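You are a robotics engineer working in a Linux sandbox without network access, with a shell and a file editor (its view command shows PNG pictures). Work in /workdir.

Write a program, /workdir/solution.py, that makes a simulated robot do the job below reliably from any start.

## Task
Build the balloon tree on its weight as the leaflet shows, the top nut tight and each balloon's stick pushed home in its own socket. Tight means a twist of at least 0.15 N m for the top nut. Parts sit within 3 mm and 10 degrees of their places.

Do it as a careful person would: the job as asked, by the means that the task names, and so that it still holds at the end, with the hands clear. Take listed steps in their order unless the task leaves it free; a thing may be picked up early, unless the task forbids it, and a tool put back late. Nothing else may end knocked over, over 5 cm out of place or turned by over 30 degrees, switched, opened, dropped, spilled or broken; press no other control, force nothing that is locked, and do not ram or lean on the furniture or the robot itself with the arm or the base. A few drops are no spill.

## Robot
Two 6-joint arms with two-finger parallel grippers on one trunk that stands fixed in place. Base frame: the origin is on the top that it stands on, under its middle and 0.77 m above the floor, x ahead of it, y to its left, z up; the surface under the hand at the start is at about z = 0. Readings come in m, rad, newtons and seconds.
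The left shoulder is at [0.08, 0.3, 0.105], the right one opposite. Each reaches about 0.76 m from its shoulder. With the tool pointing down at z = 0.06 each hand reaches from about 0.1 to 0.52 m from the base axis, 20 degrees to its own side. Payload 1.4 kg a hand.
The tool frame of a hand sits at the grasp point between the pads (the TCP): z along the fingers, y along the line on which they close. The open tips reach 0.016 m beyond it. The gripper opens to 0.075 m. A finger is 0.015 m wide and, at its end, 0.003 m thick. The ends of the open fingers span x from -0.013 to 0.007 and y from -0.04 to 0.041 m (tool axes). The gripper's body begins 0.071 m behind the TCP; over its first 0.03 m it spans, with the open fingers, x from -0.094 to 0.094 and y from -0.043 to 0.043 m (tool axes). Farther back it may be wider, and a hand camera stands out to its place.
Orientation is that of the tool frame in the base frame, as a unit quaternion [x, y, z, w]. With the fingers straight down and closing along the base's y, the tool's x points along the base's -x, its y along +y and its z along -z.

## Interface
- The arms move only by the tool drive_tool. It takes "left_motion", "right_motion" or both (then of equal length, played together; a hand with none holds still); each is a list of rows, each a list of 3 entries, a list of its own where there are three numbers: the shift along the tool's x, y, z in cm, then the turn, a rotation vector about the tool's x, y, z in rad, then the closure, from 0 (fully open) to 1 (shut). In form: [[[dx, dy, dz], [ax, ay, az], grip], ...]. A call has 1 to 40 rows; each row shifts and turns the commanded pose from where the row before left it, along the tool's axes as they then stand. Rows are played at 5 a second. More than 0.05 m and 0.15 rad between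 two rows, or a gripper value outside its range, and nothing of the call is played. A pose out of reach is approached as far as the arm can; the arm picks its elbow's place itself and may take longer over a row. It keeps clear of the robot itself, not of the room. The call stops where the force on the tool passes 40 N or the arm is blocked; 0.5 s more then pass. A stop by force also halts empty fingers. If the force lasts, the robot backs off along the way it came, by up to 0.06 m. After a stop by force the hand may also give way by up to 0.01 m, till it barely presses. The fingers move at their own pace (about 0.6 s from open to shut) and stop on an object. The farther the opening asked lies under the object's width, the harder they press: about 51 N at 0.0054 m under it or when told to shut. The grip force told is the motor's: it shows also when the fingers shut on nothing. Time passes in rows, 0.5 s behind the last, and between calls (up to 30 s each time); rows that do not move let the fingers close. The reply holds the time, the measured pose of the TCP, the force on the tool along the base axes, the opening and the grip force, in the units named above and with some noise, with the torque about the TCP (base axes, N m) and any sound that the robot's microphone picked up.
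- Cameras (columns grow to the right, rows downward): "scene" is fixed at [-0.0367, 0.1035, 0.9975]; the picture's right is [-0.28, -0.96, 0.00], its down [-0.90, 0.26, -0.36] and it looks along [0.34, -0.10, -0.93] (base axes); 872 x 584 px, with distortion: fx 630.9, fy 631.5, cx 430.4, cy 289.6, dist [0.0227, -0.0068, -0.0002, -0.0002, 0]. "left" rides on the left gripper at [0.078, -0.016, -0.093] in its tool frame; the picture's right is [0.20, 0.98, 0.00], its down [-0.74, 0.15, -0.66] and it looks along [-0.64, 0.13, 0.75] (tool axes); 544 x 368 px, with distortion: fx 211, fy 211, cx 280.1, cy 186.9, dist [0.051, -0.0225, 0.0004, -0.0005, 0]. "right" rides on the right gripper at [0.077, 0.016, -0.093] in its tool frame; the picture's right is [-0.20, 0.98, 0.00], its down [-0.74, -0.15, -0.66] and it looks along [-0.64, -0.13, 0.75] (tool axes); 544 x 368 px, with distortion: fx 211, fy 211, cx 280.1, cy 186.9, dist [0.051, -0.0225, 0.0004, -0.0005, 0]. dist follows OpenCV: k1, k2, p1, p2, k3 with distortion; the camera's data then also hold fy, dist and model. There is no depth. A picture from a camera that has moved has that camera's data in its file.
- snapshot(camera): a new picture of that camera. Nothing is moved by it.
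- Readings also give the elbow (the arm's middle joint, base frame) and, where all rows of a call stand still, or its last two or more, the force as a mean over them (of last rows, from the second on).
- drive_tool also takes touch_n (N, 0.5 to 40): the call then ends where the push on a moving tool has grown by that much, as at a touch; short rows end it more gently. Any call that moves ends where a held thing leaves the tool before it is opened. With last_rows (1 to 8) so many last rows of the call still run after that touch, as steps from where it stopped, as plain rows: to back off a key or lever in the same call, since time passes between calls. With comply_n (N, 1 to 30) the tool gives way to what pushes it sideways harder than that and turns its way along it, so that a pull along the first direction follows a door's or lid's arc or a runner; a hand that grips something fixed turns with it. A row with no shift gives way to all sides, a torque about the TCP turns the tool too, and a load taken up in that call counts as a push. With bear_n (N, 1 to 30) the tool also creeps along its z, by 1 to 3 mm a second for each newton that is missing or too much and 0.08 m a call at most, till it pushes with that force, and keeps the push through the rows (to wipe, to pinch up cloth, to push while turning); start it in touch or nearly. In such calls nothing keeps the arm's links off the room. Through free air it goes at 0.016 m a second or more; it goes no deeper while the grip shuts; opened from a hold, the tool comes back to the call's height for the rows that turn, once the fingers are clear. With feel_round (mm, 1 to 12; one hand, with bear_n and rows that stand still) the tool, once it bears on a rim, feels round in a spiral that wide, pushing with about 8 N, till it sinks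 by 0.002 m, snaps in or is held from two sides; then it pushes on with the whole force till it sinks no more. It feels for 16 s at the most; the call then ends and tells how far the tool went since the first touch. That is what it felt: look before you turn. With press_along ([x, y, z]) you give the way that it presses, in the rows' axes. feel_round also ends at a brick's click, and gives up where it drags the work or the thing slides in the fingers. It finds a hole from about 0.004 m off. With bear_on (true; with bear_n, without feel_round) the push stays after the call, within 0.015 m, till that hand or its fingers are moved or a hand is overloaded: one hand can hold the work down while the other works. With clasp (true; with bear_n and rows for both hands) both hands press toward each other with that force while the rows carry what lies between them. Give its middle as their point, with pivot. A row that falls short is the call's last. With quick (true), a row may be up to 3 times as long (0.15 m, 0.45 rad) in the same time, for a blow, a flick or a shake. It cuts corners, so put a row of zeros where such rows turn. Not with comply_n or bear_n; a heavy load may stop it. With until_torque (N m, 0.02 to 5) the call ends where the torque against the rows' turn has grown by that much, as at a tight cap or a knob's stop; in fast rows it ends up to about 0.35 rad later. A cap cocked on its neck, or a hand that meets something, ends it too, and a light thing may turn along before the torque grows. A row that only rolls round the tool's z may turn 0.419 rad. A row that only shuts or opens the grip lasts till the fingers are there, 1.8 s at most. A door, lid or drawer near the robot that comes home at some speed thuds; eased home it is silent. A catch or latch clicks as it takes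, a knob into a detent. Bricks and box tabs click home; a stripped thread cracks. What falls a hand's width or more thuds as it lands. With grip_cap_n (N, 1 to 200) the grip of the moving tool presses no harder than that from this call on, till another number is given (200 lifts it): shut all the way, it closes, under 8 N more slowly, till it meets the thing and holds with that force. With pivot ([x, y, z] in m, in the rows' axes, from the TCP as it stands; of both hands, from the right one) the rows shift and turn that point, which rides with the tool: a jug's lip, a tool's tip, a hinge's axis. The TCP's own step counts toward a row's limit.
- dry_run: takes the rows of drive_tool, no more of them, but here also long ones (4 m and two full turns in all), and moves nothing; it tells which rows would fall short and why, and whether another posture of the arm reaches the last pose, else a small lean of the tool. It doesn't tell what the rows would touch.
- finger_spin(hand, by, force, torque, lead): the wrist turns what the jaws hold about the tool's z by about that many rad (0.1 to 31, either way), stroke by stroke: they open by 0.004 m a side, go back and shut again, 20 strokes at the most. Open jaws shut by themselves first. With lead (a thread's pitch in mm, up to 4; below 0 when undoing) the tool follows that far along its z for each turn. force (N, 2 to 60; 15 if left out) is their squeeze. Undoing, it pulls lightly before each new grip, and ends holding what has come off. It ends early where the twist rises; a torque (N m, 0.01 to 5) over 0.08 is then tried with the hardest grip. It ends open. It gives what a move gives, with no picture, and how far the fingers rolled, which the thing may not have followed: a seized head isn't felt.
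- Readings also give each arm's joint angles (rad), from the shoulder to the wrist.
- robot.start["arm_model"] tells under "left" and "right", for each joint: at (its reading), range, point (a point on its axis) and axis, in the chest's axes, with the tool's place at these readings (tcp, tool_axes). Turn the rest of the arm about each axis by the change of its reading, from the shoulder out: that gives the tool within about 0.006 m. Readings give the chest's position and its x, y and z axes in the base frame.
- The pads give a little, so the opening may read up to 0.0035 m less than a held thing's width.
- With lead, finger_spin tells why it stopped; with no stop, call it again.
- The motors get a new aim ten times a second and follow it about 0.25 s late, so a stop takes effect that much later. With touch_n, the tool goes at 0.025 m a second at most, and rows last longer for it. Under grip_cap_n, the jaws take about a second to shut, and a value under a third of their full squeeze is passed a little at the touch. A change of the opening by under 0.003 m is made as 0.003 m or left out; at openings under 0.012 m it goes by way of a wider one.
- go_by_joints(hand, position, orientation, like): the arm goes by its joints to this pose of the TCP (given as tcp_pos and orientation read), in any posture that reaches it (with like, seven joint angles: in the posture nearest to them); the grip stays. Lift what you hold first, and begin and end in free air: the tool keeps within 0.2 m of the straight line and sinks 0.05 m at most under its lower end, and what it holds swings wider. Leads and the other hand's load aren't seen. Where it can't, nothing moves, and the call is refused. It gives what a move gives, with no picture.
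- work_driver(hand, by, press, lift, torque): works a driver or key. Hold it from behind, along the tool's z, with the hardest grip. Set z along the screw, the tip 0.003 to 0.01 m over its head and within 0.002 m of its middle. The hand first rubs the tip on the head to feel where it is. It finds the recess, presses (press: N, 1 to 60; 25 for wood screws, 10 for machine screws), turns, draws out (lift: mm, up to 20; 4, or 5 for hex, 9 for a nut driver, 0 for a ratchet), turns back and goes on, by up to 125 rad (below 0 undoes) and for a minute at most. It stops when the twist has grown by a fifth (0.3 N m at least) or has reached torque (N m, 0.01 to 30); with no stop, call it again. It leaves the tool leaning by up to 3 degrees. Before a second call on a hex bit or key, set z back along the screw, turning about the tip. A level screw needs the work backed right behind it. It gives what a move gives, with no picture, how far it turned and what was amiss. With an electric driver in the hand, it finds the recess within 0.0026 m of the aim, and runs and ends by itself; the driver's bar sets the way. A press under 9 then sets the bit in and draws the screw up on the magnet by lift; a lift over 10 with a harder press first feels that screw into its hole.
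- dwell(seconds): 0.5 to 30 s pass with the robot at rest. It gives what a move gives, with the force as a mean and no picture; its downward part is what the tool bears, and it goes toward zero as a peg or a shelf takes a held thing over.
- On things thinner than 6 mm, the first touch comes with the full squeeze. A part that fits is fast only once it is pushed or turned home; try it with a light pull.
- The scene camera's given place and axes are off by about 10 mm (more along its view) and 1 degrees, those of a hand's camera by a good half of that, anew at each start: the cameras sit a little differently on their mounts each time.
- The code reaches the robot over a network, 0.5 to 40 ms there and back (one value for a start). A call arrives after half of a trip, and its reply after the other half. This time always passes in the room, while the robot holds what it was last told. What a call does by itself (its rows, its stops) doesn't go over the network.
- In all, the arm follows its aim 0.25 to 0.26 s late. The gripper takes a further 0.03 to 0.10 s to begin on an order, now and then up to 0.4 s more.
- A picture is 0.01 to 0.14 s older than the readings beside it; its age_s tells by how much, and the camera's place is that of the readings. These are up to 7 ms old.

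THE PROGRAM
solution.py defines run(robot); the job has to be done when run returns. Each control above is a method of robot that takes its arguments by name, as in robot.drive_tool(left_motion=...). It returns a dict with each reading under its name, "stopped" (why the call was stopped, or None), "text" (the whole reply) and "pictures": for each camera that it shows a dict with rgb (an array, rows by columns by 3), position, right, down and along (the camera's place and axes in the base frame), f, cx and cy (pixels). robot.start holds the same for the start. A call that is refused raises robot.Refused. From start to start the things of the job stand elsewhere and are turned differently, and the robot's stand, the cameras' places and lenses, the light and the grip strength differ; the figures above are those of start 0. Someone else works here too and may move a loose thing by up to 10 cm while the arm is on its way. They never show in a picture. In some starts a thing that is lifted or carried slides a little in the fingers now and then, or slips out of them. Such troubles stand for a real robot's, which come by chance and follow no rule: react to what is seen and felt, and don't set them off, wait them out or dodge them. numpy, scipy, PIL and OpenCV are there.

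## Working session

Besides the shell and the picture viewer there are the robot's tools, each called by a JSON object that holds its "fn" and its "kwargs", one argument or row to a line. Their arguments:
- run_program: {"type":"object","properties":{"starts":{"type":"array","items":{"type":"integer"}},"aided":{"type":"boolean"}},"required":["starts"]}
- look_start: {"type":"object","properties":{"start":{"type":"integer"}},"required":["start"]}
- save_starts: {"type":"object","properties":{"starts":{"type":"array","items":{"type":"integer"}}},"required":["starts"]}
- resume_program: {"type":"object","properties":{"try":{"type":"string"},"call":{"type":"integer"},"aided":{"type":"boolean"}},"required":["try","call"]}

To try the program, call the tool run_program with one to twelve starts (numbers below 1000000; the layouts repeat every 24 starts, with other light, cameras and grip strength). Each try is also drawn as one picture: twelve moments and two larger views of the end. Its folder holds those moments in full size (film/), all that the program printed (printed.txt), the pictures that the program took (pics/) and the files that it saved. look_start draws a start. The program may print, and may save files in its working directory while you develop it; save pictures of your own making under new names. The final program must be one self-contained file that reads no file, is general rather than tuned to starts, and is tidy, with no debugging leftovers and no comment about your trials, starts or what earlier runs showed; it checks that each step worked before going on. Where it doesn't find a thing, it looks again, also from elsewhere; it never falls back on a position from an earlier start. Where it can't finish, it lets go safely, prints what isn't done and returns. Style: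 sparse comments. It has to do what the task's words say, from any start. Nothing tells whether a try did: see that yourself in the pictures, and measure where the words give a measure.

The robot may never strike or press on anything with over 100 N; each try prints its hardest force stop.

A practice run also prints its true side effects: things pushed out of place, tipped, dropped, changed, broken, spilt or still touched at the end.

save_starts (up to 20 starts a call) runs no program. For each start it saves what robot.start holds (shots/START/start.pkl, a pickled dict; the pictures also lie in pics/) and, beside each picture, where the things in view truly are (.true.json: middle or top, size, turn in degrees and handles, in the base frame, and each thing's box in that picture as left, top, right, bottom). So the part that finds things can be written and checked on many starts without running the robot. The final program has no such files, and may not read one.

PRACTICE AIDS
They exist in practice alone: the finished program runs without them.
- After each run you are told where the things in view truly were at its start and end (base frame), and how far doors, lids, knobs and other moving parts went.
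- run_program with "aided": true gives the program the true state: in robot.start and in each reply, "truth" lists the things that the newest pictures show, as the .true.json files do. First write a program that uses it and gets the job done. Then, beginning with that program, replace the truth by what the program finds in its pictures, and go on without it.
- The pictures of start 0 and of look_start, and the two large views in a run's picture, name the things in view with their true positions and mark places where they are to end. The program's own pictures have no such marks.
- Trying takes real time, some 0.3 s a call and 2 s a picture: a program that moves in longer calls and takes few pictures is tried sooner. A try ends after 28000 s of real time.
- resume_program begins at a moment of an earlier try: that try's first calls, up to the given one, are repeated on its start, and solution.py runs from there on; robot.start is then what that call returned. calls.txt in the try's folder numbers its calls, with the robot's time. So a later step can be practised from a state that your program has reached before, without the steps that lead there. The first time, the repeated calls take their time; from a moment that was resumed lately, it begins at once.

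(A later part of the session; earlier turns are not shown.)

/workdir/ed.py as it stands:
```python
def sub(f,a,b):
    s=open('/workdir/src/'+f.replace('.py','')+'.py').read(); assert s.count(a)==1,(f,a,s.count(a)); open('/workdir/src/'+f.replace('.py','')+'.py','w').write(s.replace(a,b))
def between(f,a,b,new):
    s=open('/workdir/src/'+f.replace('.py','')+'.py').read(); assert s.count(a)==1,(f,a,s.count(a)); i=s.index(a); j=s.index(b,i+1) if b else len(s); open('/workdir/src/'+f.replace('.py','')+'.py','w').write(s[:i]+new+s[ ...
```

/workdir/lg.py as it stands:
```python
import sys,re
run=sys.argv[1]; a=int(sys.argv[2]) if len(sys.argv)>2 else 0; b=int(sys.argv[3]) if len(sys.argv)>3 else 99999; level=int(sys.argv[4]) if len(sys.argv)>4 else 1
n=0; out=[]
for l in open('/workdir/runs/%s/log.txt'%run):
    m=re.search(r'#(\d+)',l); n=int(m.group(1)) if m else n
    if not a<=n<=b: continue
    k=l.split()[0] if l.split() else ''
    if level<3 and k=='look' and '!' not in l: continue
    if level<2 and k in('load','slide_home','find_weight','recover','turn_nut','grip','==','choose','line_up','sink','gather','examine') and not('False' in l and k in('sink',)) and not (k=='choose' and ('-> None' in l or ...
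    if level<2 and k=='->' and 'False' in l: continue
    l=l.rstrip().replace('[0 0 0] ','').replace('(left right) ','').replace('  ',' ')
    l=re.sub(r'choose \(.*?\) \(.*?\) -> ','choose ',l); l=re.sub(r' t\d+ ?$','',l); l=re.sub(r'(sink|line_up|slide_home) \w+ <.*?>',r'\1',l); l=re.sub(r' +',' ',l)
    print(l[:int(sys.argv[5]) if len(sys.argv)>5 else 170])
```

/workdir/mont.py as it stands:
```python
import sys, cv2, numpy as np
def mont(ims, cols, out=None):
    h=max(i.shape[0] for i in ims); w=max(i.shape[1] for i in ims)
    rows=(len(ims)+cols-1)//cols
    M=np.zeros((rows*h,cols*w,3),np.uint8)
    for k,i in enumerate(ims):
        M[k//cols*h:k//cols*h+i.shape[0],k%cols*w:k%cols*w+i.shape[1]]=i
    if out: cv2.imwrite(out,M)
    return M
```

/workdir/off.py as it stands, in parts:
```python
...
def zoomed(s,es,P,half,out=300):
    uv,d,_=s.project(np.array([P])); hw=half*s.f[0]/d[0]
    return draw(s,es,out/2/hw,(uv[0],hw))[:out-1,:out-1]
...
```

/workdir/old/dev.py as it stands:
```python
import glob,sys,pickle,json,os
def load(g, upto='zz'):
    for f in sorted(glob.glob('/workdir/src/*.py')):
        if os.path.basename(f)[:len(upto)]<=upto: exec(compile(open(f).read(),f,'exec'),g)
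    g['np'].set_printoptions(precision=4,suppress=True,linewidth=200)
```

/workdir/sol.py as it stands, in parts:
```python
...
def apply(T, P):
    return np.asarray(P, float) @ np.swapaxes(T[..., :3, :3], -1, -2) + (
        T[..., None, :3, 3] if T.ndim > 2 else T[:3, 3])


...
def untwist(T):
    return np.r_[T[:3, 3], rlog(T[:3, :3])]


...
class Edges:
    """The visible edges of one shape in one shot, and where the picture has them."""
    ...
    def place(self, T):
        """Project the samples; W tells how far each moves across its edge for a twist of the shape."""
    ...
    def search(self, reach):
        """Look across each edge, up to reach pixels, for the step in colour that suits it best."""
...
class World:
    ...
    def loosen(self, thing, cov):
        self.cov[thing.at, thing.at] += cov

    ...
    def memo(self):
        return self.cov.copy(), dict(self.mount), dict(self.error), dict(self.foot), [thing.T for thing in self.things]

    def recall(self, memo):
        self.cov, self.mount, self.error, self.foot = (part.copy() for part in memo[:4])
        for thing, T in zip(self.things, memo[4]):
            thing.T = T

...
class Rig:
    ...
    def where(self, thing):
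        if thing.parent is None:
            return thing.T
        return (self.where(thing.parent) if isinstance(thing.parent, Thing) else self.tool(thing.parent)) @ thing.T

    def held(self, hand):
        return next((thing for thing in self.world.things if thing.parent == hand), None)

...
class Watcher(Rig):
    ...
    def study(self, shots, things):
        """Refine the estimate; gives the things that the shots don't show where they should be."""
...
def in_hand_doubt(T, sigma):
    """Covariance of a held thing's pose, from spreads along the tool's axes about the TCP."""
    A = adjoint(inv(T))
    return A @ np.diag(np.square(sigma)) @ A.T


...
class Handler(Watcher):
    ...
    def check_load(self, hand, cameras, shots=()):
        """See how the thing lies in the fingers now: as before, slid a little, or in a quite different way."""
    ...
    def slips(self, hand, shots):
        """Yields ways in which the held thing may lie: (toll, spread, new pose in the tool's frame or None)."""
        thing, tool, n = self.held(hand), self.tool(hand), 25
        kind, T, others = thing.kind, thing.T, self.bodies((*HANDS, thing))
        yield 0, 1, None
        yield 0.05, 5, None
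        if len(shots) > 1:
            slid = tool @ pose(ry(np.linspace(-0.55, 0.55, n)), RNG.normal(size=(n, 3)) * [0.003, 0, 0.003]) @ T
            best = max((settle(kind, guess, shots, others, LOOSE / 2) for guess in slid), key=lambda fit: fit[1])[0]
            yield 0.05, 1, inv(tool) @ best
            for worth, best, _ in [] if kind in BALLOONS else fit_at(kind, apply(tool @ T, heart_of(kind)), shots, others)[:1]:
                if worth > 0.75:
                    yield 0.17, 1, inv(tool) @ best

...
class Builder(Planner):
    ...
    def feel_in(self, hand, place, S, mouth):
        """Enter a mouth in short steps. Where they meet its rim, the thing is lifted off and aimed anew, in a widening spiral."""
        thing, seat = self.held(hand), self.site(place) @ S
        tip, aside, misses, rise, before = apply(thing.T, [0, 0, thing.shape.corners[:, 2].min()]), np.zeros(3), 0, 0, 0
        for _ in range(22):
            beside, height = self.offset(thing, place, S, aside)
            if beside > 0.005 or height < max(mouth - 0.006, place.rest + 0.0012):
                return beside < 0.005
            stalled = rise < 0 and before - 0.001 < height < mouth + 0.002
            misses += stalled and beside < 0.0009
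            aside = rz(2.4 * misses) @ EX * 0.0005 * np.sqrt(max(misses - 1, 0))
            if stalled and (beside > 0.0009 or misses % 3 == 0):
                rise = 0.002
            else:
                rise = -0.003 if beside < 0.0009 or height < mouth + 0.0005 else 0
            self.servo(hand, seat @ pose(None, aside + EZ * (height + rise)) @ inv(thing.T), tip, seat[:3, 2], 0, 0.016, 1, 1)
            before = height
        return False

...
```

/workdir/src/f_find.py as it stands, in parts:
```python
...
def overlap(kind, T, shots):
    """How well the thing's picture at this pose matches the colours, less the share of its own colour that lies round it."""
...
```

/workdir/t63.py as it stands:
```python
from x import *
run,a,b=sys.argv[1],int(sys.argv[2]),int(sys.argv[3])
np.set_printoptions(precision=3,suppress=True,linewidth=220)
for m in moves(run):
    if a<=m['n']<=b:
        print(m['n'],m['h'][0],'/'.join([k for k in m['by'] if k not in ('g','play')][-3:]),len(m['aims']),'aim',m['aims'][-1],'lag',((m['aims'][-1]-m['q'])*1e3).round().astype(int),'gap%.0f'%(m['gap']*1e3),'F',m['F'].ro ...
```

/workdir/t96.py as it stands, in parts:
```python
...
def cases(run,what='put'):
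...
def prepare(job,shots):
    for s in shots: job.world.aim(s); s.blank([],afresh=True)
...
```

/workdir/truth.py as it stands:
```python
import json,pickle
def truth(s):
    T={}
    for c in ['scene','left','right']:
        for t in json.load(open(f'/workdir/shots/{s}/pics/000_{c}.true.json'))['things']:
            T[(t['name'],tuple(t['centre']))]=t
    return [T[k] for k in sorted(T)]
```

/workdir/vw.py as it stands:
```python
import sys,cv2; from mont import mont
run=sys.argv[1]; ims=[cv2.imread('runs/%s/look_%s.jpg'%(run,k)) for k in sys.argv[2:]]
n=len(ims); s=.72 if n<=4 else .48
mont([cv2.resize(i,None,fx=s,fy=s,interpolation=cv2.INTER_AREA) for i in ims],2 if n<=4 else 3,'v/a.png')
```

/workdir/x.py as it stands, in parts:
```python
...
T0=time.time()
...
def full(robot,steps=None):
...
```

```bash
cd /workdir && export OMP_NUM_THREADS=1 OPENBLAS_NUM_THREADS=1 && cat t83.py; sed -n 104,135p x.py
```

```text
import sys
from x import *
from mont import mont
from off import zoomed
# zoom at a point: run ck x y z half shots...
run,ck=sys.argv[1:3]; p=np.array(sys.argv[3:6],float)/1e3; half=float(sys.argv[6])/1e3; job=offline(run,int(ck)); ims=[]
for k in sys.argv[7:]:
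    if not os.path.exists("runs/%s/raw_%s.pkl"%(run,k)): continue
    s=raw(run,k); job.world.aim(s)
    if s.project(p[None])[2][0]:
        im=zoomed(s,[],p,half,260); ims.append(im)
mont(ims,6,'v/a.png')
def check_load(s,h,*a):
    t=s.held(h); T=t.T
    try: _cl(s,h,*a)
    finally: say('load',t.kind,'moved',(untwist(t.T@inv(T))*U).round(1),arm(s,h))
Handler.check_load=check_load
_study=Watcher.study
def study(s,shots,things):
    if s.robot is None: return _study(s,shots,things)
    lost=_study(s,shots,things); shown=list(dict.fromkeys([*things,*s.tree(),*lost]))
    if shots and shots[0].camera!='scene' or lost:
        say('look #%d %s:'%(s.robot.n,'+'.join(x.camera[0] for x in shots)),' '.join('%s %d/%.2f%s'%(t.kind,t.seen,t.agreement,'!'*(t in lost)) for t in shown if t.seen and (t in things or t in lost or t is s.weight or t.agreement<.15 and t.seen>40)))
    for x in shots if PICS[0] and len(shots)<5 else []:
        if x.camera=='scene' and not lost: continue
        es=[]; B=s.bodies(HANDS)+[(t.shape,s.where(t)) for t in s.world.things if t.parent in HANDS]
        for t in shown:
            T=s.where(t); e=Edges(x,t.shape,T,x.bodies+[b for b in B if norm(b[1]-T).max()>1e-9])
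            if e.count>2: e.place(T); e.search(np.full(e.count,1.5)); es.append(e)
        cv2.imwrite('look_%s.jpg'%x.n,draw(x,es,2 if x.camera!='scene' else 1.25))
    return lost
Watcher.study=study
_snap=Rig.snap
def snap(s,c):
    x=_snap(s,c); x.n='%d%s'%(s.robot.n,c[0])
    pickle.dump((x.n,c,x.stance,x.f,x.centre,x.k,x.gain,cv2.imencode('.png',x.rgb,[cv2.IMWRITE_PNG_COMPRESSION,1])[1]),open('raw_%s.pkl'%x.n,'wb')); return x
def raw(run,n):
    n,c,st,f,ce,k,gain,png=pickle.load(open('/workdir/runs/%s/raw_%s.pkl'%(run,n),'rb'))
    x=Shot(c,dict(rgb=cv2.imdecode(png,1),f=f[0],fy=f[1],cx=ce[0],cy=ce[1],dist=k,along=EZ,right=EX,position=0*EZ),st); x.gain,x.n=gain,n; return x
_play=Rig.play
def play(s,h,aims,**o):
    a=s.arms[h]; q0,a0,w0,n0=a.q,a.aim,a.way,s.robot.n; r=_play(s,h,aims,**o)
    pickle.dump(dict(n=s.robot.n,n0=n0,h=h,q0=q0,a0=a0,w0=w0,aims=np.array(aims),q=a.q,F=a.force,M=r[h+'_wrist_torque'],gap=a.gap,t=r['t'],by=[f.name for f in traceback.extract_stack(limit=9) if 'sol.py' in f.filename][::-1],truth=r.get('truth') if len(aims)>999 else None),open('moves.pkl','ab')); return r
Rig.play=play
```

```bash
cd /workdir && export OMP_NUM_THREADS=1 OPENBLAS_NUM_THREADS=1 && cat off.py | head -60; cat > t98.py <<'EOF'
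import sys
from t96 import *
from mont import mont
from off import zoomed
want=int(sys.argv[2]); ims=[]
for job,h,shots,a in cases(sys.argv[1],'put'):
    if a!=want: continue
    t=job.held(h); T0=t.T; memo=job.world.memo()
    def show():
        T=job.where(t); p=apply(T,[0,0,0.0])
        for s in shots:
            job.world.aim(s)
            e=Edges(s,t.shape,T,s.bodies); es=[]
            if e.count>2: e.place(T); e.search(np.full(e.count,1.5)); es=[e]
            ims.append(zoomed(s,es,p,0.03,400))
        print('%.2f %.2f'%(t.agreement,overlap(t.kind,T,shots)),(untwist(t.T@inv(T0))*U).round(1))
    prepare(job,shots); job.world.loosen(t,in_hand_doubt(t.T,2*SLIDE)); job.study(shots,[t]); show()
    job.world.recall(memo); prepare(job,shots); job.check_load(h,[],shots); show()
mont(ims,3,'v/a.png')
EOF
python t98.py 041_start17 164
```

```text
import dev,pickle,json,sys,glob,os; from sol import *
from mont import mont
from truth import truth
KIND={'balloon weight':'weight','balloon block':'block','hub board':'board','spacer sleeve':'sleeve','four-socket hub':'hub4','two-socket hub':'hub2','top nut':'nut','pegged bow':'bow','pink heart balloon':'pink','purple heart balloon':'purple','teal round balloon':'teal','gold star balloon':'star'}
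def load(run,fine=True):
    D=pickle.load(open('/workdir/runs/%s/data.pkl'%run,'rb')); shots=[]
    reps=[D['start']]+[l['rep'] for l in D['log']]
    for k,(c,p,st) in enumerate(D['shots']):
        if fine and run<'011':
            for h in HANDS:
                rep=min(reps,key=lambda r:sum(norm(np.delete(r[x+'_joint angles'],2)-D['shots'][k][2][x].q) for x in HANDS if x==h))
                st={**st,h:Stance(h,read_joints(h,rep),st[h].way,st[h].gap)}
        s=Shot(c,p,st); s.n=k; shots.append(s)
    return D['start'],shots
def draw(shot,es,zoom=1,box=None,flip=True):
    im=shot.rgb[...,::-1].copy(); o=np.zeros(2)
    if box is not None:
        c,hw=box; o=np.array(c)-hw; im=cv2.warpAffine(im,np.array([[zoom,0,-o[0]*zoom],[0,zoom,-o[1]*zoom]],float),(int(2*hw*zoom),)*2,flags=cv2.INTER_CUBIC)
    elif zoom!=1: im=cv2.warpAffine(im,np.array([[zoom,0,0],[0,zoom,0]],float),tuple((shot.size*zoom).astype(int)),flags=cv2.INTER_CUBIC)
    for e in es:
        ok=e.strength*np.exp(-.25*(e.r/e.sigma)**2)
        for u,g in zip(e.uv,ok):
            cv2.circle(im,tuple(((u-o)*zoom*16).astype(int)),12,(0,255,0) if g>.4 else (0,0,255),-1,cv2.LINE_AA,4)
    if flip and shot.camera!='scene': im=im[::-1,::-1].copy()
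    cv2.putText(im,str(getattr(shot,'n','')),(2,12),0,.45,(0,255,255))
    return im
def zoomed(s,es,P,half,out=300):
    uv,d,_=s.project(np.array([P])); hw=half*s.f[0]/d[0]
    return draw(s,es,out/2/hw,(uv[0],hw))[:out-1,:out-1]
def edges_of(s,shape,T,others=()):
    e=Edges(s,shape,T,s.bodies+list(others))
    if e.count<3: return []
    e.place(T); e.search(np.full(e.count,1.5)); return [e]
def gauge(w,s):
    tr=[t for t in truth(s) if t['name'] in KIND]; A=np.array([t.T[:2,3] for t in w.things[:3]]); B=np.array([[t for t in tr if KIND[t['name']]==x.kind][0]['centre'][:2] for x in w.things[:3]])
    a,b=A-A.mean(0),B-B.mean(0); th=np.arctan2(np.sum(a[:,0]*b[:,1]-a[:,1]*b[:,0]),np.sum(a*b)); G=pose(None,np.r_[B.mean(0),0])@pose(rz(th))@pose(None,-np.r_[A.mean(0),0])
    return G,tr,'gauge %.1f° res %.1f wyaw %.0f |'%(np.degrees(th),1e3*norm(apply(G,np.c_[A,[0]*3])[:,:2]-B).max(),wrap(np.degrees(heading(w.things[2].T[:3,0])+th)-[t for t in tr if 'weight' in t['name']][0]['yaw'],360))
def report(w,found,s):
    G,tr,out=gauge(w,s)
    for kind,worth,T,cov in found:
        c=apply(G@T,SHAPES[kind].middle); t=min([t for t in tr if KIND[t['name']]==kind],key=lambda t:norm(c-t['centre']))
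        out+=' %s %.2f %.0fmm %d/%d'%(kind,worth,1e3*norm(c-t['centre']),np.degrees(angle(T[:3,2],EZ)),t['tilt'])
    return out+(' MISSING' if len(found)<13 else '')
def load_old(run):
    D=pickle.load(open('/workdir/runs/%s/data.pkl'%run,'rb')); shots=[]; start={'pictures':{}}
    for k,s in enumerate(D['shots']):
        st={}
        for h in HANDS:
            L=[l for l in D['log'] if l['h']==h and l['t']<=s['state']['t']]
            way=np.clip((L[-1]['q']-L[-2]['q'])/.005,-1,1) if len(L)>1 else np.zeros(6)
            st[h]=Stance(h,read_joints(h,s['state']),way,s['state'][h+'_finger_gap'])
            if s['cam']==h and h not in start['pictures']:
                start[h+'_orientation']=s['state'][h+'_orientation']; start[h+'_tcp_pos']=s['state'][h+'_tcp_pos']
        start['pictures'].setdefault(s['cam'],s['pic'])
        sh=Shot(s['cam'],s['pic'],st); sh.tag=s['tag']; sh.truth=s['truth']; sh.n=k; shots.append(sh)
    return start,shots
0.46 0.69 [-1.3  0.3  1.  -3.4 -1.9 -3.2]
0.49 0.71 [-2.9 -0.7  1.3 -2.1  5.7  5.9]
```

View /workdir/v/a.png

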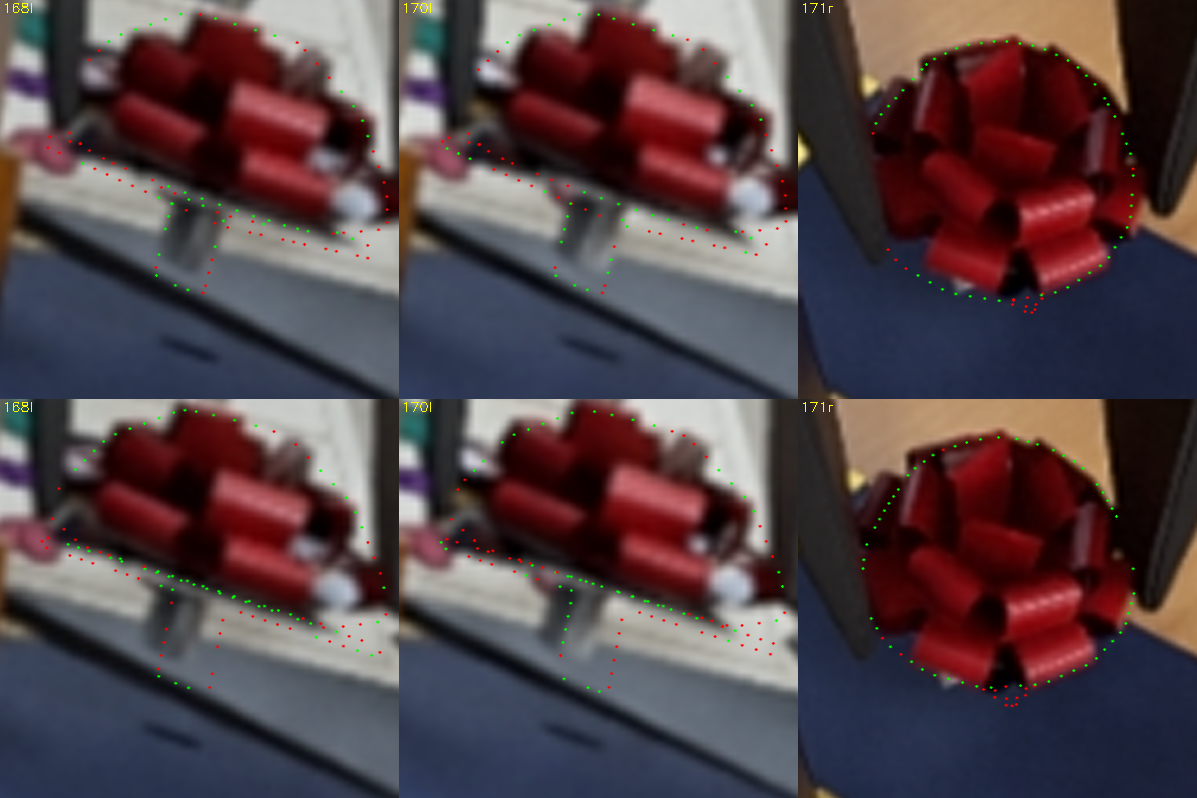

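```bash
cd /workdir && export OMP_NUM_THREADS=1 OPENBLAS_NUM_THREADS=1 && cat > e1.py <<'EOF'
from ed import *
sub('k_job','''        yield 0, 1, None
        yield 0.05, 5, None
''','''        toll = 0.04 if kind in BALLOONS else 0.1
        yield 0, 1, None
        yield toll, 5, None
''')
sub('k_job','yield 0.05, 1, inv(tool) @ best','yield toll, 1, inv(tool) @ best')
sub('m_build','''        for _ in range(22):
            beside, height''','''        for step in range(22):
            beside, height''')
sub('m_build','''            stalled = rise < 0 and before - 0.001 < height < mouth + 0.002
            misses += stalled and beside < 0.0009
''','''            aimed, stalled = beside < 0.0008 + 0.00004 * step, rise < 0 and before - 0.001 < height < mouth + 0.002
            misses += stalled and aimed
''')
sub('m_build','if stalled and (beside > 0.0009 or misses % 3 == 0):','if stalled and (not aimed or misses % 3 == 0):')
sub('m_build','rise = -0.003 if beside < 0.0009 or height','rise = -0.003 if aimed or height')
EOF
python e1.py && python -c "import dev" && (python t96.py hand 041_start27 041_start28 > o1.txt & python t96.py put 041_start23 > o2.txt; wait; cat o1.txt o2.txt)
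```

```text
start27 552 purp a74/ 2 0.62  0.1/ 0/0.61 |  0.1/ 0/0.62 |  0.1/ 0/0.63 cpu3
start27 619 purp a-10 2 0.56  0.4/ 0/0.56 |  1.9/ 1/0.55 |  0.8/ 0/0.56 cpu3
start27 678 star a142 2 0.68  0.1/ 0/0.68 |  0.3/ 0/0.68 |  0.0/ 0/0.68 cpu3
start27 700 star a-36 2 0.59  0.1/ 0/0.59 |  0.0/ 0/0.59 |  0.1/ 0/0.59 cpu3
start27 1023 teal a58/ 2 0.59  0.1/ 0/0.60 |  0.1/ 0/0.59 |  0.1/ 0/0.59 cpu3
start27 1046 teal a-17 2 0.61  0.5/ 0/0.60 |  0.3/ 0/0.61 |  1.1/ 0/0.61 cpu3
start27 1124 pink a50/ 2 0.62  0.6/ 0/0.60 |  0.5/ 0/0.63 |  0.2/ 0/0.64 cpu3
start27 1146 pink a168 2 0.63  0.6/ 0/0.62 |  1.4/ 0/0.64 |  0.3/ 0/0.63 cpu4
start28 595 purp a37/ 2 0.59  0.1/ 0/0.59 |  0.5/ 0/0.60 |  0.4/ 0/0.59 cpu3
start28 682 star a25/ 2 0.54  0.3/ 0/0.54 |  0.6/ 1/0.55 |  0.2/ 0/0.55 cpu3
start28 703 star a-48 2 0.53  1.5/ 1/0.54 |  1.5/ 1/0.55 |  2.4/ 0/0.54 cpu3
start28 842 pink a-49 2 0.57  0.2/ 0/0.57 | 11.0/ 6/0.53 |  1.2/ 1/0.56 cpu3
start28 909 teal a-71 2 0.56  0.1/ 0/0.57 |  0.6/ 0/0.58 |  1.0/ 0/0.57 cpu3
start28 930 teal a132 2 0.59  0.2/ 0/0.57 |  0.5/ 1/0.58 |  0.5/ 0/0.58 cpu5
start28 1022 teal a-75 2 0.64  0.1/ 0/0.64 |  0.1/ 0/0.66 |  0.3/ 0/0.66 cpu4
start28 1043 teal a133 2 0.42  0.2/ 0/0.44 |  2.1/ 0/0.45 |  0.9/ 0/0.46 cpu4
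start23 85 slee a-2/ 3 0.50  0.2/ 0/0.47 |  2.5/ 5/0.50 |  1.8/ 4/0.52 cpu3
start23 154 bow a2/z 3 0.37  1.6/ 5/0.45 |  2.0/ 4/0.43 |  2.1/ 4/0.44 cpu4
start23 212 hub4 a-26 3 0.42  0.2/ 0/0.40 |  0.3/ 0/0.42 |  0.0/ 0/0.42 cpu5
start23 264 slee a26/ 3 0.50  0.0/ 0/0.50 |  0.0/ 0/0.50 |  0.1/ 0/0.50 cpu4
start23 317 hub2 a27/ 3 0.51  0.0/ 0/0.51 |  0.1/ 0/0.51 |  0.1/ 0/0.50 cpu5
start23 392 nut a36/ 3 0.57  0.1/ 0/0.57 |  0.1/ 0/0.58 |  0.1/ 0/0.58 cpu5
start23 539 purp a59/ 3 0.52  0.0/ 0/0.52 |  0.1/ 0/0.52 |  0.1/ 0/0.52 cpu5
start23 609 purp a-72 3 0.51  0.1/ 0/0.51 |  0.1/ 0/0.50 |  0.1/ 0/0.50 cpu5
start23 682 star a19/ 3 0.48  0.1/ 0/0.47 |  1.8/ 0/0.46 |  1.8/ 0/0.47 cpu7
start23 738 pink a62/ 3 0.59  0.0/ 0/0.59 |  0.1/ 0/0.59 |  0.1/ 0/0.59 cpu6
start23 787 teal a-36 3 0.48  0.1/ 0/0.48 |  0.6/ 0/0.48 |  0.1/ 0/0.48 cpu7
start23 850 teal a-83 3 0.60  0.1/ 0/0.59 |  0.2/ 0/0.60 |  0.1/ 0/0.60 cpu7
start23 924 pink a34/ 3 0.52  0.3/ 0/0.51 |  0.1/ 0/0.52 |  0.6/ 1/0.47 cpu7
```

```bash
cd /workdir && python lg.py 041_start28 960 1040 3 200 | head -50; python lg.py 041_start27 535 575 2 200 | head -30
```

```text
 look #960 r+r+l: teal 280/0.59 weight 267/0.47
 load teal moved [-0.1 -0. 0.7 -0.6 0.1 -0.2] gap30.6 F[-1 0 1]
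 look #967 l+r: teal 205/0.50 weight 152/0.39
 line_up -> rel[-0.4 0.3 20.3 0.2 0.1 -0.3] gap30.6 F[ 2 -1 -2] #967
 feel_in True -0.4,0.3,2.3 0.5,-1.1,-2.4 -0.0,-0.3,-6.9 gap30.6 F[0 1 4] #969
 sink 0 1 -> True rel[ 0.1 -0.1 -0.4 0.3 -0.1 0.2] gap30.6 F[8 0 3] #970
 look #974 l+r: teal 195/0.53 weight 166/0.45
 load teal moved [-0.2 0. -0.1 0.1 -0.2 0.1] gap30.6 F[2 0 3]
 slide_home -> True rel[-0.9 -0.3 -0.7 0.2 0.6 -0.1] gap30.6 F[2 0 3] #974
 look #980 l+r: teal 212/0.46 weight 172/0.45
 -> off [ 0.1 -0. 0.8 3. 4.3 178.8] TRUE weight [319, 61, 64] y-28.0 t0 | teal [169, 330, 21] y-45.0 t98 | teal [393, 83, 111] y-50.0 t54 cpu3
== ck #981 t1432 cpu 113 wall 1570
choose (<left teal balloon> teal left stick/a96/z32 [207 387 35] (stick/a131/z12 [450 -62 295])) effort #982
take left teal stick/a96/z32 [207 387 35] 200 #982
 backed off left [-9. 23. 30.] #984
 look #986 l: teal 107/0.69 weight 16/0.13
 look #988 l: teal 104/0.70 weight 8/0.14
 !! the fingers did not shut on the teal (in grip) #995
== ck (trouble) #995
recover #995
 locate weight -> False [320 61 0] #1000
== ck #1001 t1453 cpu 116 wall 1587
examine teal #1002
 look #1007 l+l: weight 44/0.36
 gather (. . .) {'teal': 1} False -> teal[204 390 30]/t97/1.63 missing {} #1008
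 look #1008 l+l: teal 165/0.74 weight 44/0.38
== ck #1009 t1464 cpu 117 wall 1598
choose None effort #1010
choose (<left teal balloon> teal left stick/a-84/z41 [204 389 30] (stick/a131/z12 [ 344 -216 182])) spin effort #1010
take left teal stick/a-84/z41 [204 389 30] 200 #1010
 look #1012 l: teal 78/0.63
 look #1014 l: teal 71/0.64
 grip left teal stick/a-84/z41 (left) 200 -> gap4.4 F[-2 -2 6] #1018
look #1021 l: teal 54/0.53
load teal moved [ 0.1 -0.2 1. -0.1 -0. -1.3] gap4.4 F[ 0 1 -3]
fetched block 52/0.62 board 0/0.00
== ck #1022 t1478 cpu 121 wall 1613
choose (<left teal balloon> teal left held/a-79/z0 None (stick/a131/z12 [ 329 -120 220])) #1022
hand_over left stick/a131/z12 [ 329 -120 220] #1022
 look #1025 l: teal 62/0.61
 load teal moved [-0.3 -0.1 0. -0.5 1.9 0.2] gap4.4 F[-4 2 -3]
 look #1029 l+r: teal 128/0.65 weight 97/0.63
 load teal moved [-0.6 -0.1 1. -0.8 -0.9 0.6] gap4.4 F[-4 2 -1]
 look #1031 l+r: teal 129/0.66 weight 97/0.64
 look #1034 l+r: teal 125/0.64 weight 102/0.62
 grip right teal stick/a131/z12 -> gap4.4 F[ 5 -2 2] #1037
draw_out True steps 4 [-0.1 0.2 14.5] gap31.7 F[ 1 -2 -3] #535
load purple moved [-0.5 -0.3 -0.9 -6.2 1.1 -1.4] gap30.8 F[-1 0 -5]
fetched block 44/0.59 board 0/0.00
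== ck #539 t873 cpu 77 wall 965
choose (<left purple heart> purple right held/a72/z0 None None) #539
put right <left purple heart> #539
 load purple moved [-0.4 -0. 0.8 -1.4 -1.6 -0.8] gap30.8 F[ 0 -2 0]
 !! the purple has slid in the fingers (in put) #545
== ck (trouble) #546
recover #546
 locate weight -> False [247 -19 0] #551
== ck #552 t898 cpu 79 wall 994
choose (<right purple heart> purple right held/a71/z0 None (stick/a-59/z41 [378 303 184])) #552
hand_over right stick/a-59/z41 [378 303 184] #552
 load purple moved [-0.2 0.1 -0.3 -0.1 0.9 0.6] gap30.8 F[ 1 -1 3]
 load purple moved [ 0.3 0.2 -0.1 0.2 2.4 0.3] gap30.8 F[ 1 -1 2]
 grip left purple stick/a-59/z41 -> gap4.8 F[-1 0 2] #567
 load purple moved [-0.2 -0.2 -0.2 -0.6 0.3 -0.1] gap4.6 F[-1 -1 2]
== ck #573 t924 cpu 80 wall 1021
choose (<right purple heart> purple left held/a-32/z0 None None) #573
put left <right purple heart> #573
```

```bash
cd /workdir && export OMP_NUM_THREADS=1 OPENBLAS_NUM_THREADS=1 && python t63.py 041_start28 986 996 | cut -c1-220; sed -n 985,997p runs/041_start28/calls.txt | cut -c1-200; python vw.py 041_start28 986l 988l
```

```text
987 l grip/take/fetch 3 aim [ 0.086 -0.323  2.401  1.285  1.748 -1.803] lag [ -7 -11  10 -18  14 -18] gap22 F [ 3 -3  0]
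989 l grip/take/fetch 3 aim [ 0.062 -0.293  2.486  1.194  1.751 -1.824] lag [-10   7  23 -32  15 -16] gap21 F [ 0 -4  6]
990 l take/fetch/advance 1 aim [ 0.069 -0.285  2.472  1.195  1.755 -1.817] lag [ -4  13  10 -30  19  -9] gap21 F [-3 -2  4]
991 l take/fetch/advance 1 aim [ 0.069 -0.277  2.472  1.195  1.759 -1.817] lag [ -4  21   9 -29  22  -9] gap21 F [-3 -1  5]
992 l take/fetch/advance 1 aim [ 0.069 -0.277  2.472  1.195  1.759 -1.817] lag [ -4  16  10 -28  10  -8] gap0 F [-2 -1  4]
993 l take/fetch/advance 1 aim [ 0.069 -0.277  2.472  1.195  1.759 -1.817] lag [ -4  14  11 -23   8  -7] gap22 F [-1 -2  4]
995 l grip/take/fetch 3 aim [ 0.105 -0.298  2.357  1.326  1.727 -1.77 ] lag [  3  -5 -16  21 -13   9] gap22 F [-1  2 -2]
985 1442.3 s drive_tool
986 1442.3 s snapshot
987 1443.5 s drive_tool
988 1443.5 s snapshot
989 1444.8 s drive_tool
990 1445.5 s drive_tool
991 1446.2 s drive_tool
992 1447.1 s drive_tool
993 1448.0 s drive_tool
994 1448.7 s go_by_joints
995 1449.8 s drive_tool
996 1450.5 s go_by_joints
997 1451.2 s go_by_joints
```

```bash
cd /workdir && cat src/h_arms.py src/g_room.py
```

```text
# ---------------------------------------------------------------- moving the arms

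HOME = np.array([0, -0.12, 1.42, 1.26, PI / 2, 0])
PARK = np.array([-0.8, -0.37, 1.62, 1.26, PI / 2, 0])
FRICTION = np.array([0.48, 0.54, 0.67, 0.1, 0.112, 0.14])
LOAD_FRICTION = np.array([0.12, 0.133, 0.123, 0.07, 0.2, 0.12])
JERK = np.array([0.004, 0.0025, 0.003, 0.0035, 0.0025, 0.003])
STIFFNESS = np.array([80, 80, 80, 10, 10, 10])
WIDE, NARROW = 0.075, 0.014
OTHER = {'left': 'right', 'right': 'left'}


class Setback(Exception):
    """A step didn't go as planned."""


def lag_of(hand, q, effort=0):
    """How far an aim has to be ahead of each joint to move it."""
    return (FRICTION + LOAD_FRICTION * np.abs(effort - gravity_torque(hand, q))) / STIFFNESS


class Arm:
    """One arm's readings, and what it was last told."""

    def __init__(self, hand, reading):
        self.hand, self.grip, self.way, self.adrift = hand, 0.0, np.zeros(6), False
        self.q = read_joints(hand, reading)
        self.note(reading)
        self.aim = self.q

    def note(self, reading):
        q = read_joints(self.hand, reading)
        self.way = np.clip(self.way + (q - self.q) / np.maximum(BACKLASH, 0.002), -1, 1)
        self.q, self.gap = q, reading[self.hand + '_finger_gap']
        self.force = np.array(reading.get(self.hand + '_mean force', reading[self.hand + '_ft_force']))

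    def stance(self):
        return Stance(self.hand, self.q, self.way, self.gap)


def rows_between(hand, aims, grip):
    T = fk(hand, np.array(aims))
    return [[(100 * d[:3]).tolist(), d[3:].tolist(), float(grip)] for d in map(untwist, inv(T[:-1]) @ T[1:])]


def in_rows(hand, start, aims):
    """The aims, with more put between those that are too far apart for a row."""
    out = [start]
    for aim in aims:
        step = untwist(inv(fk(hand, out[-1])) @ fk(hand, aim))
        n = 1.2 * max(norm(step[:3]) / 0.049, norm(step[3:]) / 0.148)
        out += list(np.linspace(out[-1], aim, int(n) + 2)[1:]) if n > 1.2 else [aim]
    return out[1:]


def eased(hand, a, b):
    """Joint aims from a to b, one a row, that start and end slowly."""
    T = fk(hand, np.linspace(a, b, 13))
    D = np.array([untwist(step) for step in inv(T[:-1]) @ T[1:]])
    rows = 12 * max(norm(D[:, :3]).max() / 0.046, norm(D[:, 3:]).max() / 0.14, np.abs(b - a).max() / 12 / 0.16)
    n = int(np.ceil(rows)) + 2
    speed = np.minimum(np.minimum(np.arange(n) + 1, n - np.arange(n)), 2.0)
    return list(a + np.cumsum(speed)[:, None] / speed.sum() * (b - a))


class Rig:
    """The robot, with the estimate of where it and the things truly are."""

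    def __init__(self, robot):
        self.robot, self.world, self.gains = robot, World(robot.start), {}
        self.arms = {hand: Arm(hand, robot.start) for hand in HANDS}
        self.unknown, self.ignored, self.refuted, self.shunned = [], [], [], {hand: [] for hand in HANDS}

    def call(self, name, **arguments):
        reading = getattr(self.robot, name)(**arguments)
        for arm in self.arms.values():
            before = arm.q
            arm.note(reading)
            self.world.wander(arm.hand, norm(arm.q - before))
        return reading

    def stances(self):
        return {hand: arm.stance() for hand, arm in self.arms.items()}

    def posture(self, hand):
        return self.world.true_q(hand, self.arms[hand].stance())

    def tool(self, hand):
        return self.world.stand(hand) @ fk(hand, self.posture(hand))

    def where(self, thing):
        if thing.parent is None:
            return thing.T
        return (self.where(thing.parent) if isinstance(thing.parent, Thing) else self.tool(thing.parent)) @ thing.T

    def held(self, hand):
        return next((thing for thing in self.world.things if thing.parent == hand), None)

    def bodies(self, but=()):
        """Shapes and poses of all things and both arms, except the ones named."""
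        out = [(thing.shape, self.where(thing)) for thing in self.world.things
               if thing not in (*but, *self.ignored) and thing.parent not in but]
        for hand in HANDS:
            if hand not in but:
                out += arm_bodies(self.world.stand(hand) @ links(hand, self.posture(hand)), self.arms[hand].gap)
        return out + self.unknown

    def room(self, hand, but=(), gap=None, laden=True):
        load = self.held(hand) if laden else None
        return Room(hand, self.world, self.bodies((hand, *but)), self.arms[hand].gap if gap is None else gap,
                    load and (load.shape, load.T), self.shunned[hand])

    def snap(self, camera):
        shot = Shot(camera, self.robot.snapshot(camera=camera)['pictures'][camera], self.stances())
        shot.gain = self.gains.get(camera, shot.gain)
        self.world.aim(shot)
        shot.blank([], afresh=True)
        return shot

    def play(self, hand, aims, **options):
        """Send the joints these aims, one a row."""
        arm = self.arms[hand]
        aims = in_rows(hand, arm.aim, np.clip(aims, Q_LOW + 0.005, Q_HIGH - 0.005))
        for first in range(0, len(aims), 40):
            part = aims[first:first + 40]
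            reading = self.call('drive_tool', **{hand + '_motion': rows_between(hand, [arm.aim] + part, arm.grip)}, **options)
            short = 'out of reach' in reading['text']
            arm.aim = arm.q if reading['stopped'] or short else part[-1]
            if short and not reading['stopped']:
                self.relax(hand)
            if short or reading['stopped']:
                break
        return reading

    def relax(self, hand):
        """Take the commanded pose back to where the arm stands."""
        arm = self.arms[hand]
        q, T = arm.q, fk(hand, arm.q)
        try:
            self.call('go_by_joints', hand=hand, position=T[:3, 3].tolist(),
                      orientation=Rotation.from_matrix(T[:3, :3]).as_quat().tolist(), like=np.insert(q, 2, 0).tolist())
            arm.aim, arm.adrift = q, False
        except self.robot.Refused:
            arm.adrift = True

    def follow(self, hand, path, force=np.zeros(3), **options):
        """Go through true joint angles, one a row; each aim is ahead by what friction and the tool's force take."""
        arm, path = self.arms[hand], np.array(path)
        way, slack, aims = np.zeros(6), arm.way, []
        for q, step in zip(path, np.diff(path, axis=0, prepend=[self.posture(hand)])):
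            way, slack = np.clip(way + step / 0.0015, -1, 1), np.clip(slack + step / 0.001, -1, 1)
            effort = force @ jacobian(hand, q)[:3]
            ahead = lag_of(hand, q, effort) * way + effort * (1 / STIFFNESS + np.r_[0, FLEX])
            aims.append(q - Stance(hand, q, slack, 0).terms @ self.world.error[hand] + ahead)
        reading = self.play(hand, aims, **options)
        if not reading['stopped']:
            arm.way = np.where(np.ptp(path, axis=0) > 0.02, slack, arm.way)
        return reading

    def make_room(self, hand, tools):
        """Send the other arm away if it is near where this one is going."""
        other, load = OTHER[hand], self.held(hand)
        room = Room(hand, self.world, [], WIDE, load and (load.shape, load.T))
        q = room.solve(np.array(tools))[0]
        alone = room.clearance(q)
        room.bodies += self.bodies((hand, None, *(thing for thing in self.world.things if thing.parent != other)))
        if (room.clearance(q) < np.minimum(alone, 0.045) - 1e-4).any():
            route = self.way_to(other, PARK)
            if not route:
                self.travel(hand, PARK)
            self.travel(other, PARK, route)

    def way_to(self, hand, goal, margins=(0.02, 0.02, 0.012)):
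        room, start = self.room(hand), self.posture(hand)
        if room.clearance(goal)[0] < -0.004:
            return None
        return next(filter(None, (room.route(start, goal, margin) for margin in margins)), None)

    def travel(self, hand, goal, route=None):
        """Go to a posture by a free way; the other arm makes room if it has to and is free to."""
        other = OTHER[hand]
        route = route or self.way_to(hand, goal)
        if not route and not self.held(other) and norm(self.arms[other].q - PARK) > 0.2:
            away = self.way_to(other, PARK)
            if away:
                self.travel(other, PARK, away)
        route = route or self.way_to(hand, goal, (0.02, 0.012, 0.012, 0.008, 0.008, 0.008))
        if not route:
            raise Setback('no free way for the %s arm' % hand)
        if self.arms[hand].adrift:
            self.relax(hand)
        path = [q for a, b in zip(route, route[1:]) for q in eased(hand, a, b) + [b]]
        stopped = self.follow(hand, path)['stopped']
        miss = untwist(inv(fk(hand, goal)) @ fk(hand, self.posture(hand)))
        if stopped or norm(miss[:3]) > 0.015 or norm(miss[3:]) > 0.08:
            path = np.array(route[:1] + path)
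            reached = np.argmin(norm(path - self.posture(hand)))
            self.relax(hand)
            self.follow(hand, path[reached::-1][:6])
            raise Setback('the %s arm was held up' % hand)

    def glide(self, hand, goal, step=0.008, about=np.eye(4), **options):
        """Take the tool to a pose; the frame that it turns about, given in its own, goes straight."""
        start = self.tool(hand)
        change = untwist(inv(start) @ goal)
        n = int(max(norm(change[:3]) / step, norm(change[3:]) / (8 * step))) + 1
        path, margin = self.room(hand).solve(np.array([blend(start @ about, goal @ about, k / n) for k in range(1, n + 1)]) @ inv(about))
        if margin.min() < -0.05:
            raise Setback('the %s arm cannot reach there' % hand)
        return self.follow(hand, path, **options)

    def servo(self, hand, goal, point=np.zeros(3), axis=EZ, within=0.0006, lever=0.02, tries=5, along=0.35, strain=0.007):
        """Bring a point of the tool to where the goal has it. Joints move in jerks, so only those that help are moved."""
        arm = self.arms[hand]
        weigh = np.zeros((6, 6))
        weigh[:3, :3], weigh[3:, 3:] = np.eye(3) - (1 - along) * np.outer(axis, axis), lever * np.eye(3)
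        choices = np.array(np.unravel_index(np.arange(1, 64), [2] * 6)).T
        for attempt in range(tries + 1):
            T = self.tool(hand)
            miss = weigh @ np.r_[apply(goal, point) - apply(T, point), rlog(goal[:3, :3] @ T[:3, :3].T)]
            if norm(miss) < within or attempt == tries:
                return norm(miss)
            J = jacobian(hand, self.posture(hand))
            J[:3] += np.cross(J[3:].T, T[:3, :3] @ point).T
            jerk = JERK * np.hypot(norm(J[:3].T - 0.65 * np.outer(axis @ J[:3], axis)), lever)
            J = weigh @ J
            steps = [np.linalg.solve((J * used).T @ (J * used) + 1e-5 * np.eye(6), (J * used).T @ miss) for used in choices]
            step = min(steps, key=lambda s: norm(miss - J @ s) ** 2 + np.sum(
                (jerk * (s != 0) * np.where(s * arm.way < 0, 1.4, 1)) ** 2))
            way, lag, full = np.sign(step), arm.aim - arm.q, lag_of(hand, arm.q)
            ahead = way * np.where(way * lag > 0.5 * full, np.minimum(way * lag, full + strain), 0.9 * full)
            self.play(hand, [arm.q + np.where(way, step + BACKLASH * (way - arm.way) + ahead, np.clip(lag, -0.6 * full, 0.6 * full))])

    def set_gap(self, hand, gap, **options):
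        arm = self.arms[hand]
        letting_go, arm.grip = arm.grip == 1 and gap > 0, float(np.clip(1 - gap / WIDE, 0, 1))
        self.play(hand, [arm.aim], **options)
        if letting_go:
            self.relax(hand)
        return arm.gap

    def set_free_gap(self, hand, gap):
        """Open or narrow the empty fingers, in a posture where they touch nothing by it."""
        before, room, T = self.arms[hand].gap, self.room(hand), self.tool(hand)
        if abs(before - gap) < 0.002:
            return
        B = np.vstack([tool_beads(hand, between)[:2 * len(FINGER_BEADS)] for between in np.linspace(before, gap, 8)])
        if clearance_of(apply(T, B[:, :3]), B[:, 3], room.bodies) < 0.005:
            tools = np.array([shifted(backed(T, back), up * EZ) for up in (0, 0.02, 0.05) for back in (0.02, 0.04, 0.06, 0)])
            q, margin = room.solve(tools)
            q = q[(margin > 0.05) & (clearance_of(apply(tools, B[:, :3]), B[:, 3], room.bodies) > 0.01) & (room.clearance(q) > 0.01)]
            route = len(q) and self.way_to(hand, q[0])
            self.travel(hand, q[0] if route else PARK, route)
        if self.set_gap(hand, gap) > gap + 0.005:
            self.set_gap(hand, before)
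            raise Setback('something is between the %s fingers' % hand)


# ---------------------------------------------------------------- keeping clear of things

def beads(a, b, n, radius):
    return np.c_[np.linspace(a, b, n), np.full(n, radius)]


def finger_beads():
    cuts = [(0.016, -0.005, 0.003), (0.011, -0.009, 0.003), (0.006, -0.013, 0.0037), (0, -0.018, 0.0045), (-0.006, -0.023, 0.006),
            (-0.013, -0.028, 0.008), (-0.021, -0.033, 0.0105), (-0.03, -0.04, 0.014), (-0.04, -0.047, 0.019), (-0.05, -0.058, 0.022)]
    out = [beads([-0.066, 0.005, -0.052], [-0.088, 0.005, -0.055], 3, 0.005)]
    for z, back, thick in cuts:
        r = min(thick, 0.008) / 2
        out.append(beads([0.007 - r, r, min(z, 0.016 - r)], [back + 0.002, r, min(z, 0.016 - r)], 2 + int(-back / 0.014), r))
        if thick > 0.01:
            out.append([[0.007 - r, thick - r, z, r], [back / 2, thick * 0.7 - r, z, r]])
    return np.vstack(out)


FINGER_BEADS = finger_beads()
HAND_BEADS = np.vstack([beads([x, -0.048, -0.076], [x, 0.048, -0.076], 5, 0.014) for x in (0.002, -0.025, -0.055, -0.082)]
                       + [beads([-0.044, 0, -0.105], [-0.044, 0, -0.166], 3, 0.036)])
CAMERA_BEADS = np.vstack([beads([0.01, 0.005, -0.125], [0.062, 0.014, -0.108], 4, 0.011), [[0.084, 0.017, -0.101, 0.019]]])
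LINK_BEADS = {1: beads([0, 0, 0.07], [0, 0, 0.264], 5, 0.046),
              2: np.vstack([beads([-0.06, 0, 0.07], [-0.06, 0, 0.21], 4, 0.038), [[-0.055, 0, 0.01, 0.052]]]),
              3: np.vstack([[[0, 0, 0, 0.04]], beads([-0.06, 0, 0.025], [-0.06, 0, 0.074], 2, 0.038)])}
FIXTURES = [(limb(drum(0.055, 0, 0.055, 0.09, 8) + [0.03, 0, 0], drum(0.03, 0, 0.03, 0.7, 8) + [0.01, 0, 0]), np.eye(4)),
            (limb(brick((-0.1, 0.7), (-0.95, -0.63), (0, 0.4))), np.eye(4)),
            (limb(brick((0.72, 1), (-1, 1), (0, 1))), np.eye(4))] + [
            (limb(brick((0.02, 0.1), (y - 0.102, y + 0.102), (0, 0.02))), np.eye(4)) for y in (-0.3, 0.3)]
OTHER_FOOT = {hand: (limb(drum(0.085, 0, 0.085, 0.16, 12)), pose(None, [BASE[0], y, 0])) for hand, y in (('left', -0.3), ('right', 0.3))}


def shape_beads(shape):
    if not hasattr(shape, 'beads'):
        P = np.array(spread_out(np.vstack([shape.corners, shape.P]), 70))
        shape.beads = np.c_[P, np.zeros(len(P))]
    return shape.beads


def tool_beads(hand, gap, load=None):
    """Spheres (x, y, z, radius) that fill the hand and its load, in the tool's frame."""
    finger = FINGER_BEADS + [0, gap / 2, 0, 0]
    parts = [finger, finger * [1, -1, 1, 1], HAND_BEADS, CAMERA_BEADS * [1, -1 if hand == 'left' else 1, 1, 1]]
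    if load is not None:
        shape, T = load
        parts.append(np.c_[apply(T, shape_beads(shape)[:, :3]), shape_beads(shape)[:, 3]])
    return np.vstack(parts)


def hand_bodies(tool, gap):
    return [(FINGER, T) for T in finger_poses(tool, gap)] + [(PALM, tool), (LINKS[5], tool)]


def arm_bodies(frames, gap):
    return hand_bodies(frames[5], gap) + list(zip(LINKS[:5], frames))


def clearance_of(P, radius, bodies, table=True):
    """The least distance from each set of spheres to the bodies and the table."""
    flat = P.reshape(-1, 3)
    d = np.minimum(flat[:, 2], FAR) if table else np.full(len(flat), FAR)
    low, high = flat.min(0), flat.max(0)
    for shape, T in bodies:
        corners = apply(T, shape.corners)
        a, b = corners.min(0) - FAR, corners.max(0) + FAR
        if (a < high).all() and (b > low).all():
            i = np.flatnonzero((flat[:, 1] > a[1]) & (flat[:, 1] < b[1]) & (flat[:, 0] > a[0]) & (flat[:, 0] < b[0]) & (flat[:, 2] < b[2]))
            d[i] = np.minimum(d[i], shape.distance((flat[i] - T[:3, 3]) @ T[:3, :3]))
    return np.minimum((np.where(d < FAR - 1e-6, d, 1).reshape(P.shape[:-1]) - radius).min(-1), 0.06)


def posture_margin(q):
    """How far (rad, roughly) joint readings are from the joints' ends and from folding the arm onto itself."""
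    reach = 0.02 + UPPER * np.sin(q[..., 1]) + (ry(q[..., 1] + q[..., 2]) @ FOREARM)[..., 0] + WRIST * np.sin(q[..., 1:4].sum(-1))
    ends = np.minimum(q - Q_LOW, Q_HIGH - q).min(-1)
    return np.min([ends, 4 * (reach - 0.095), 2.85 - q[..., 2], q[..., 2] - 0.5, 1.35 - np.abs(q[..., 4] - PI / 2)], 0)


class Room:
    """The obstacles for one arm; joint angles here are the true ones, not the readings."""

    def __init__(self, hand, world, bodies, gap, load=None, shunned=()):
        self.hand, self.stand, self.bodies = hand, world.stand(hand), bodies + FIXTURES + [OTHER_FOOT[hand]]
        self.offset, self.beads, self.shunned = world.error[hand][:6], tool_beads(hand, gap, load), shunned

    def mishaps(self, T):
        """How often something has gone wrong near each of these tool poses."""
        return sum((norm(T[..., :3, 3] - bad[:3, 3]) < 0.02) & (np.sum(T[..., :3, :3] * bad[:3, :3], (-1, -2)) > 2.9) for bad in self.shunned)

    def margin(self, q):
        return posture_margin(q - self.offset)

    def solve(self, T):
        q, within = ik(self.hand, inv(self.stand) @ T)
        return q, np.where(within, self.margin(q), -1)

    def tool(self, q):
        return self.stand @ fk(self.hand, q)

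    def clearance(self, q, beads=None):
        q, beads = np.atleast_2d(q), self.beads if beads is None else beads
        if not len(q):
            return np.zeros(0)
        frames = [self.stand @ F for F in links(self.hand, q)]
        hand = apply(frames[5], beads[:, :3])
        P = np.concatenate([hand] + [apply(frames[k], b[:, :3]) for k, b in LINK_BEADS.items()], 1)
        radius = np.concatenate([beads[:, 3]] + [b[:, 3] + 0.004 for b in LINK_BEADS.values()])
        own = clearance_of((hand - frames[1][:, None, :3, 3]) @ frames[1][:, :3, :3], beads[:, 3], [(LINKS[1], np.eye(4))], False)
        base = (norm(hand[..., :2] - frames[0][:, None, :2, 3]) - beads[:, 3]).min(1) - 0.06
        return np.min([clearance_of(P, radius, self.bodies), own - 0.01, base], 0)

    def apart(self, q, other, other_q):
        """The least distance between this arm's links and any part of another arm."""
        frames = other.stand @ links(other.hand, other_q)
        P = np.vstack([apply(frames[5], other.beads[:, :3])] + [apply(frames[k], b[:, :3]) for k, b in LINK_BEADS.items()])
        radius = np.concatenate([other.beads[:, 3]] + [b[:, 3] for b in LINK_BEADS.values()])
        return clearance_of(P, radius, list(zip(LINKS[:5], self.stand @ links(self.hand, q))), False)

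    def passable(self, a, b, ends, margin):
        """Whether the straight way in joint space is free; near the ends of the trip it may be as tight as they are."""
        q = np.linspace(a, b, int(np.abs(b - a).max() / 0.04) + 2)
        need = np.full(len(q), margin)
        room = np.full(len(q), 0.06)
        for end, clear in ends:
            away = np.abs(q - end).max(1)
            need = np.minimum(need, clear - 0.002 + 0.04 * away)
            room = np.minimum(room, self.margin(end) - 0.02 + 0.3 * away)
        if (self.margin(q) < room).any():
            return False
        return all((self.clearance(q[k]) >= need[k]).all() for k in (slice(2, None, 5), slice(None)))

    def step_out(self, q):
        """A posture near q in which the arm is freer."""
        n, T = 40, self.tool(q)
        size = RNG.uniform(0.3, 1.6)
        turns = Rotation.from_rotvec(RNG.normal(size=(n, 3)) * 0.09 * size).as_matrix()
        shifts = (RNG.normal(size=(n, 3)) * 0.014 + RNG.random((n, 1)) * 0.04 * EZ - RNG.random((n, 1)) * 0.03 * T[:3, 2]) * size
        near = np.vstack([self.solve(pose(None, shifts) @ T @ pose(turns))[0], q + RNG.normal(size=(n // 2, 6)) * 0.1 * size])
        worth = np.minimum(self.clearance(near), 0.15 * self.margin(near) + 0.01) + 0.1 * self.tool(near)[:, 2, 3]
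        return near[np.argmax(worth)]

    def route(self, start, goal, margin=0.02, tries=200):
        """Waypoints from start to goal (two trees grown toward each other), or None."""
        ends = list(zip((start, goal), self.clearance([start, goal])))

        def free(a, b):
            return self.passable(a, b, ends, margin)

        if free(start, goal):
            return [start, goal]
        trees = [[[start]], [[goal]]]
        for k in range(tries):
            mine, other = trees[k % 2], trees[1 - k % 2]
            if k < 16 or k % 6 < 2:
                path = mine[-1 if k < 16 else RNG.integers(len(mine))]
                aim = self.step_out(path[-1])
            else:
                aim = start + RNG.random(6) * (goal - start) + RNG.normal(size=6) * [0.3, 0.3, 0.4, 0.4, 0.4, 0.5] - [0, 0.15, 0.15, 0, 0, 0]
                if k % 6 < 4:
                    aim[1:4] = RNG.uniform([-0.7, 0.7, 0.3], [0, 1.5, 1.4])
                path = min(mine, key=lambda p: norm(p[-1] - aim))
                aim = path[-1] + (aim - path[-1]) * min(1, RNG.uniform(0.3, 1) / norm(aim - path[-1]))
            if not free(path[-1], aim):
                continue
            mine.append(path + [aim])
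            for back in sorted(other, key=lambda p: norm(p[-1] - aim))[:2]:
                if free(aim, back[-1]):
                    way = (mine[-1] + back[::-1])[::-1 if k % 2 else 1]
                    short = [0]
                    while short[-1] < len(way) - 1:
                        short.append(next(j for j in range(len(way) - 1, short[-1], -1) if j == short[-1] + 1 or free(way[short[-1]], way[j])))
                    return [way[j] for j in short]
        return None
```

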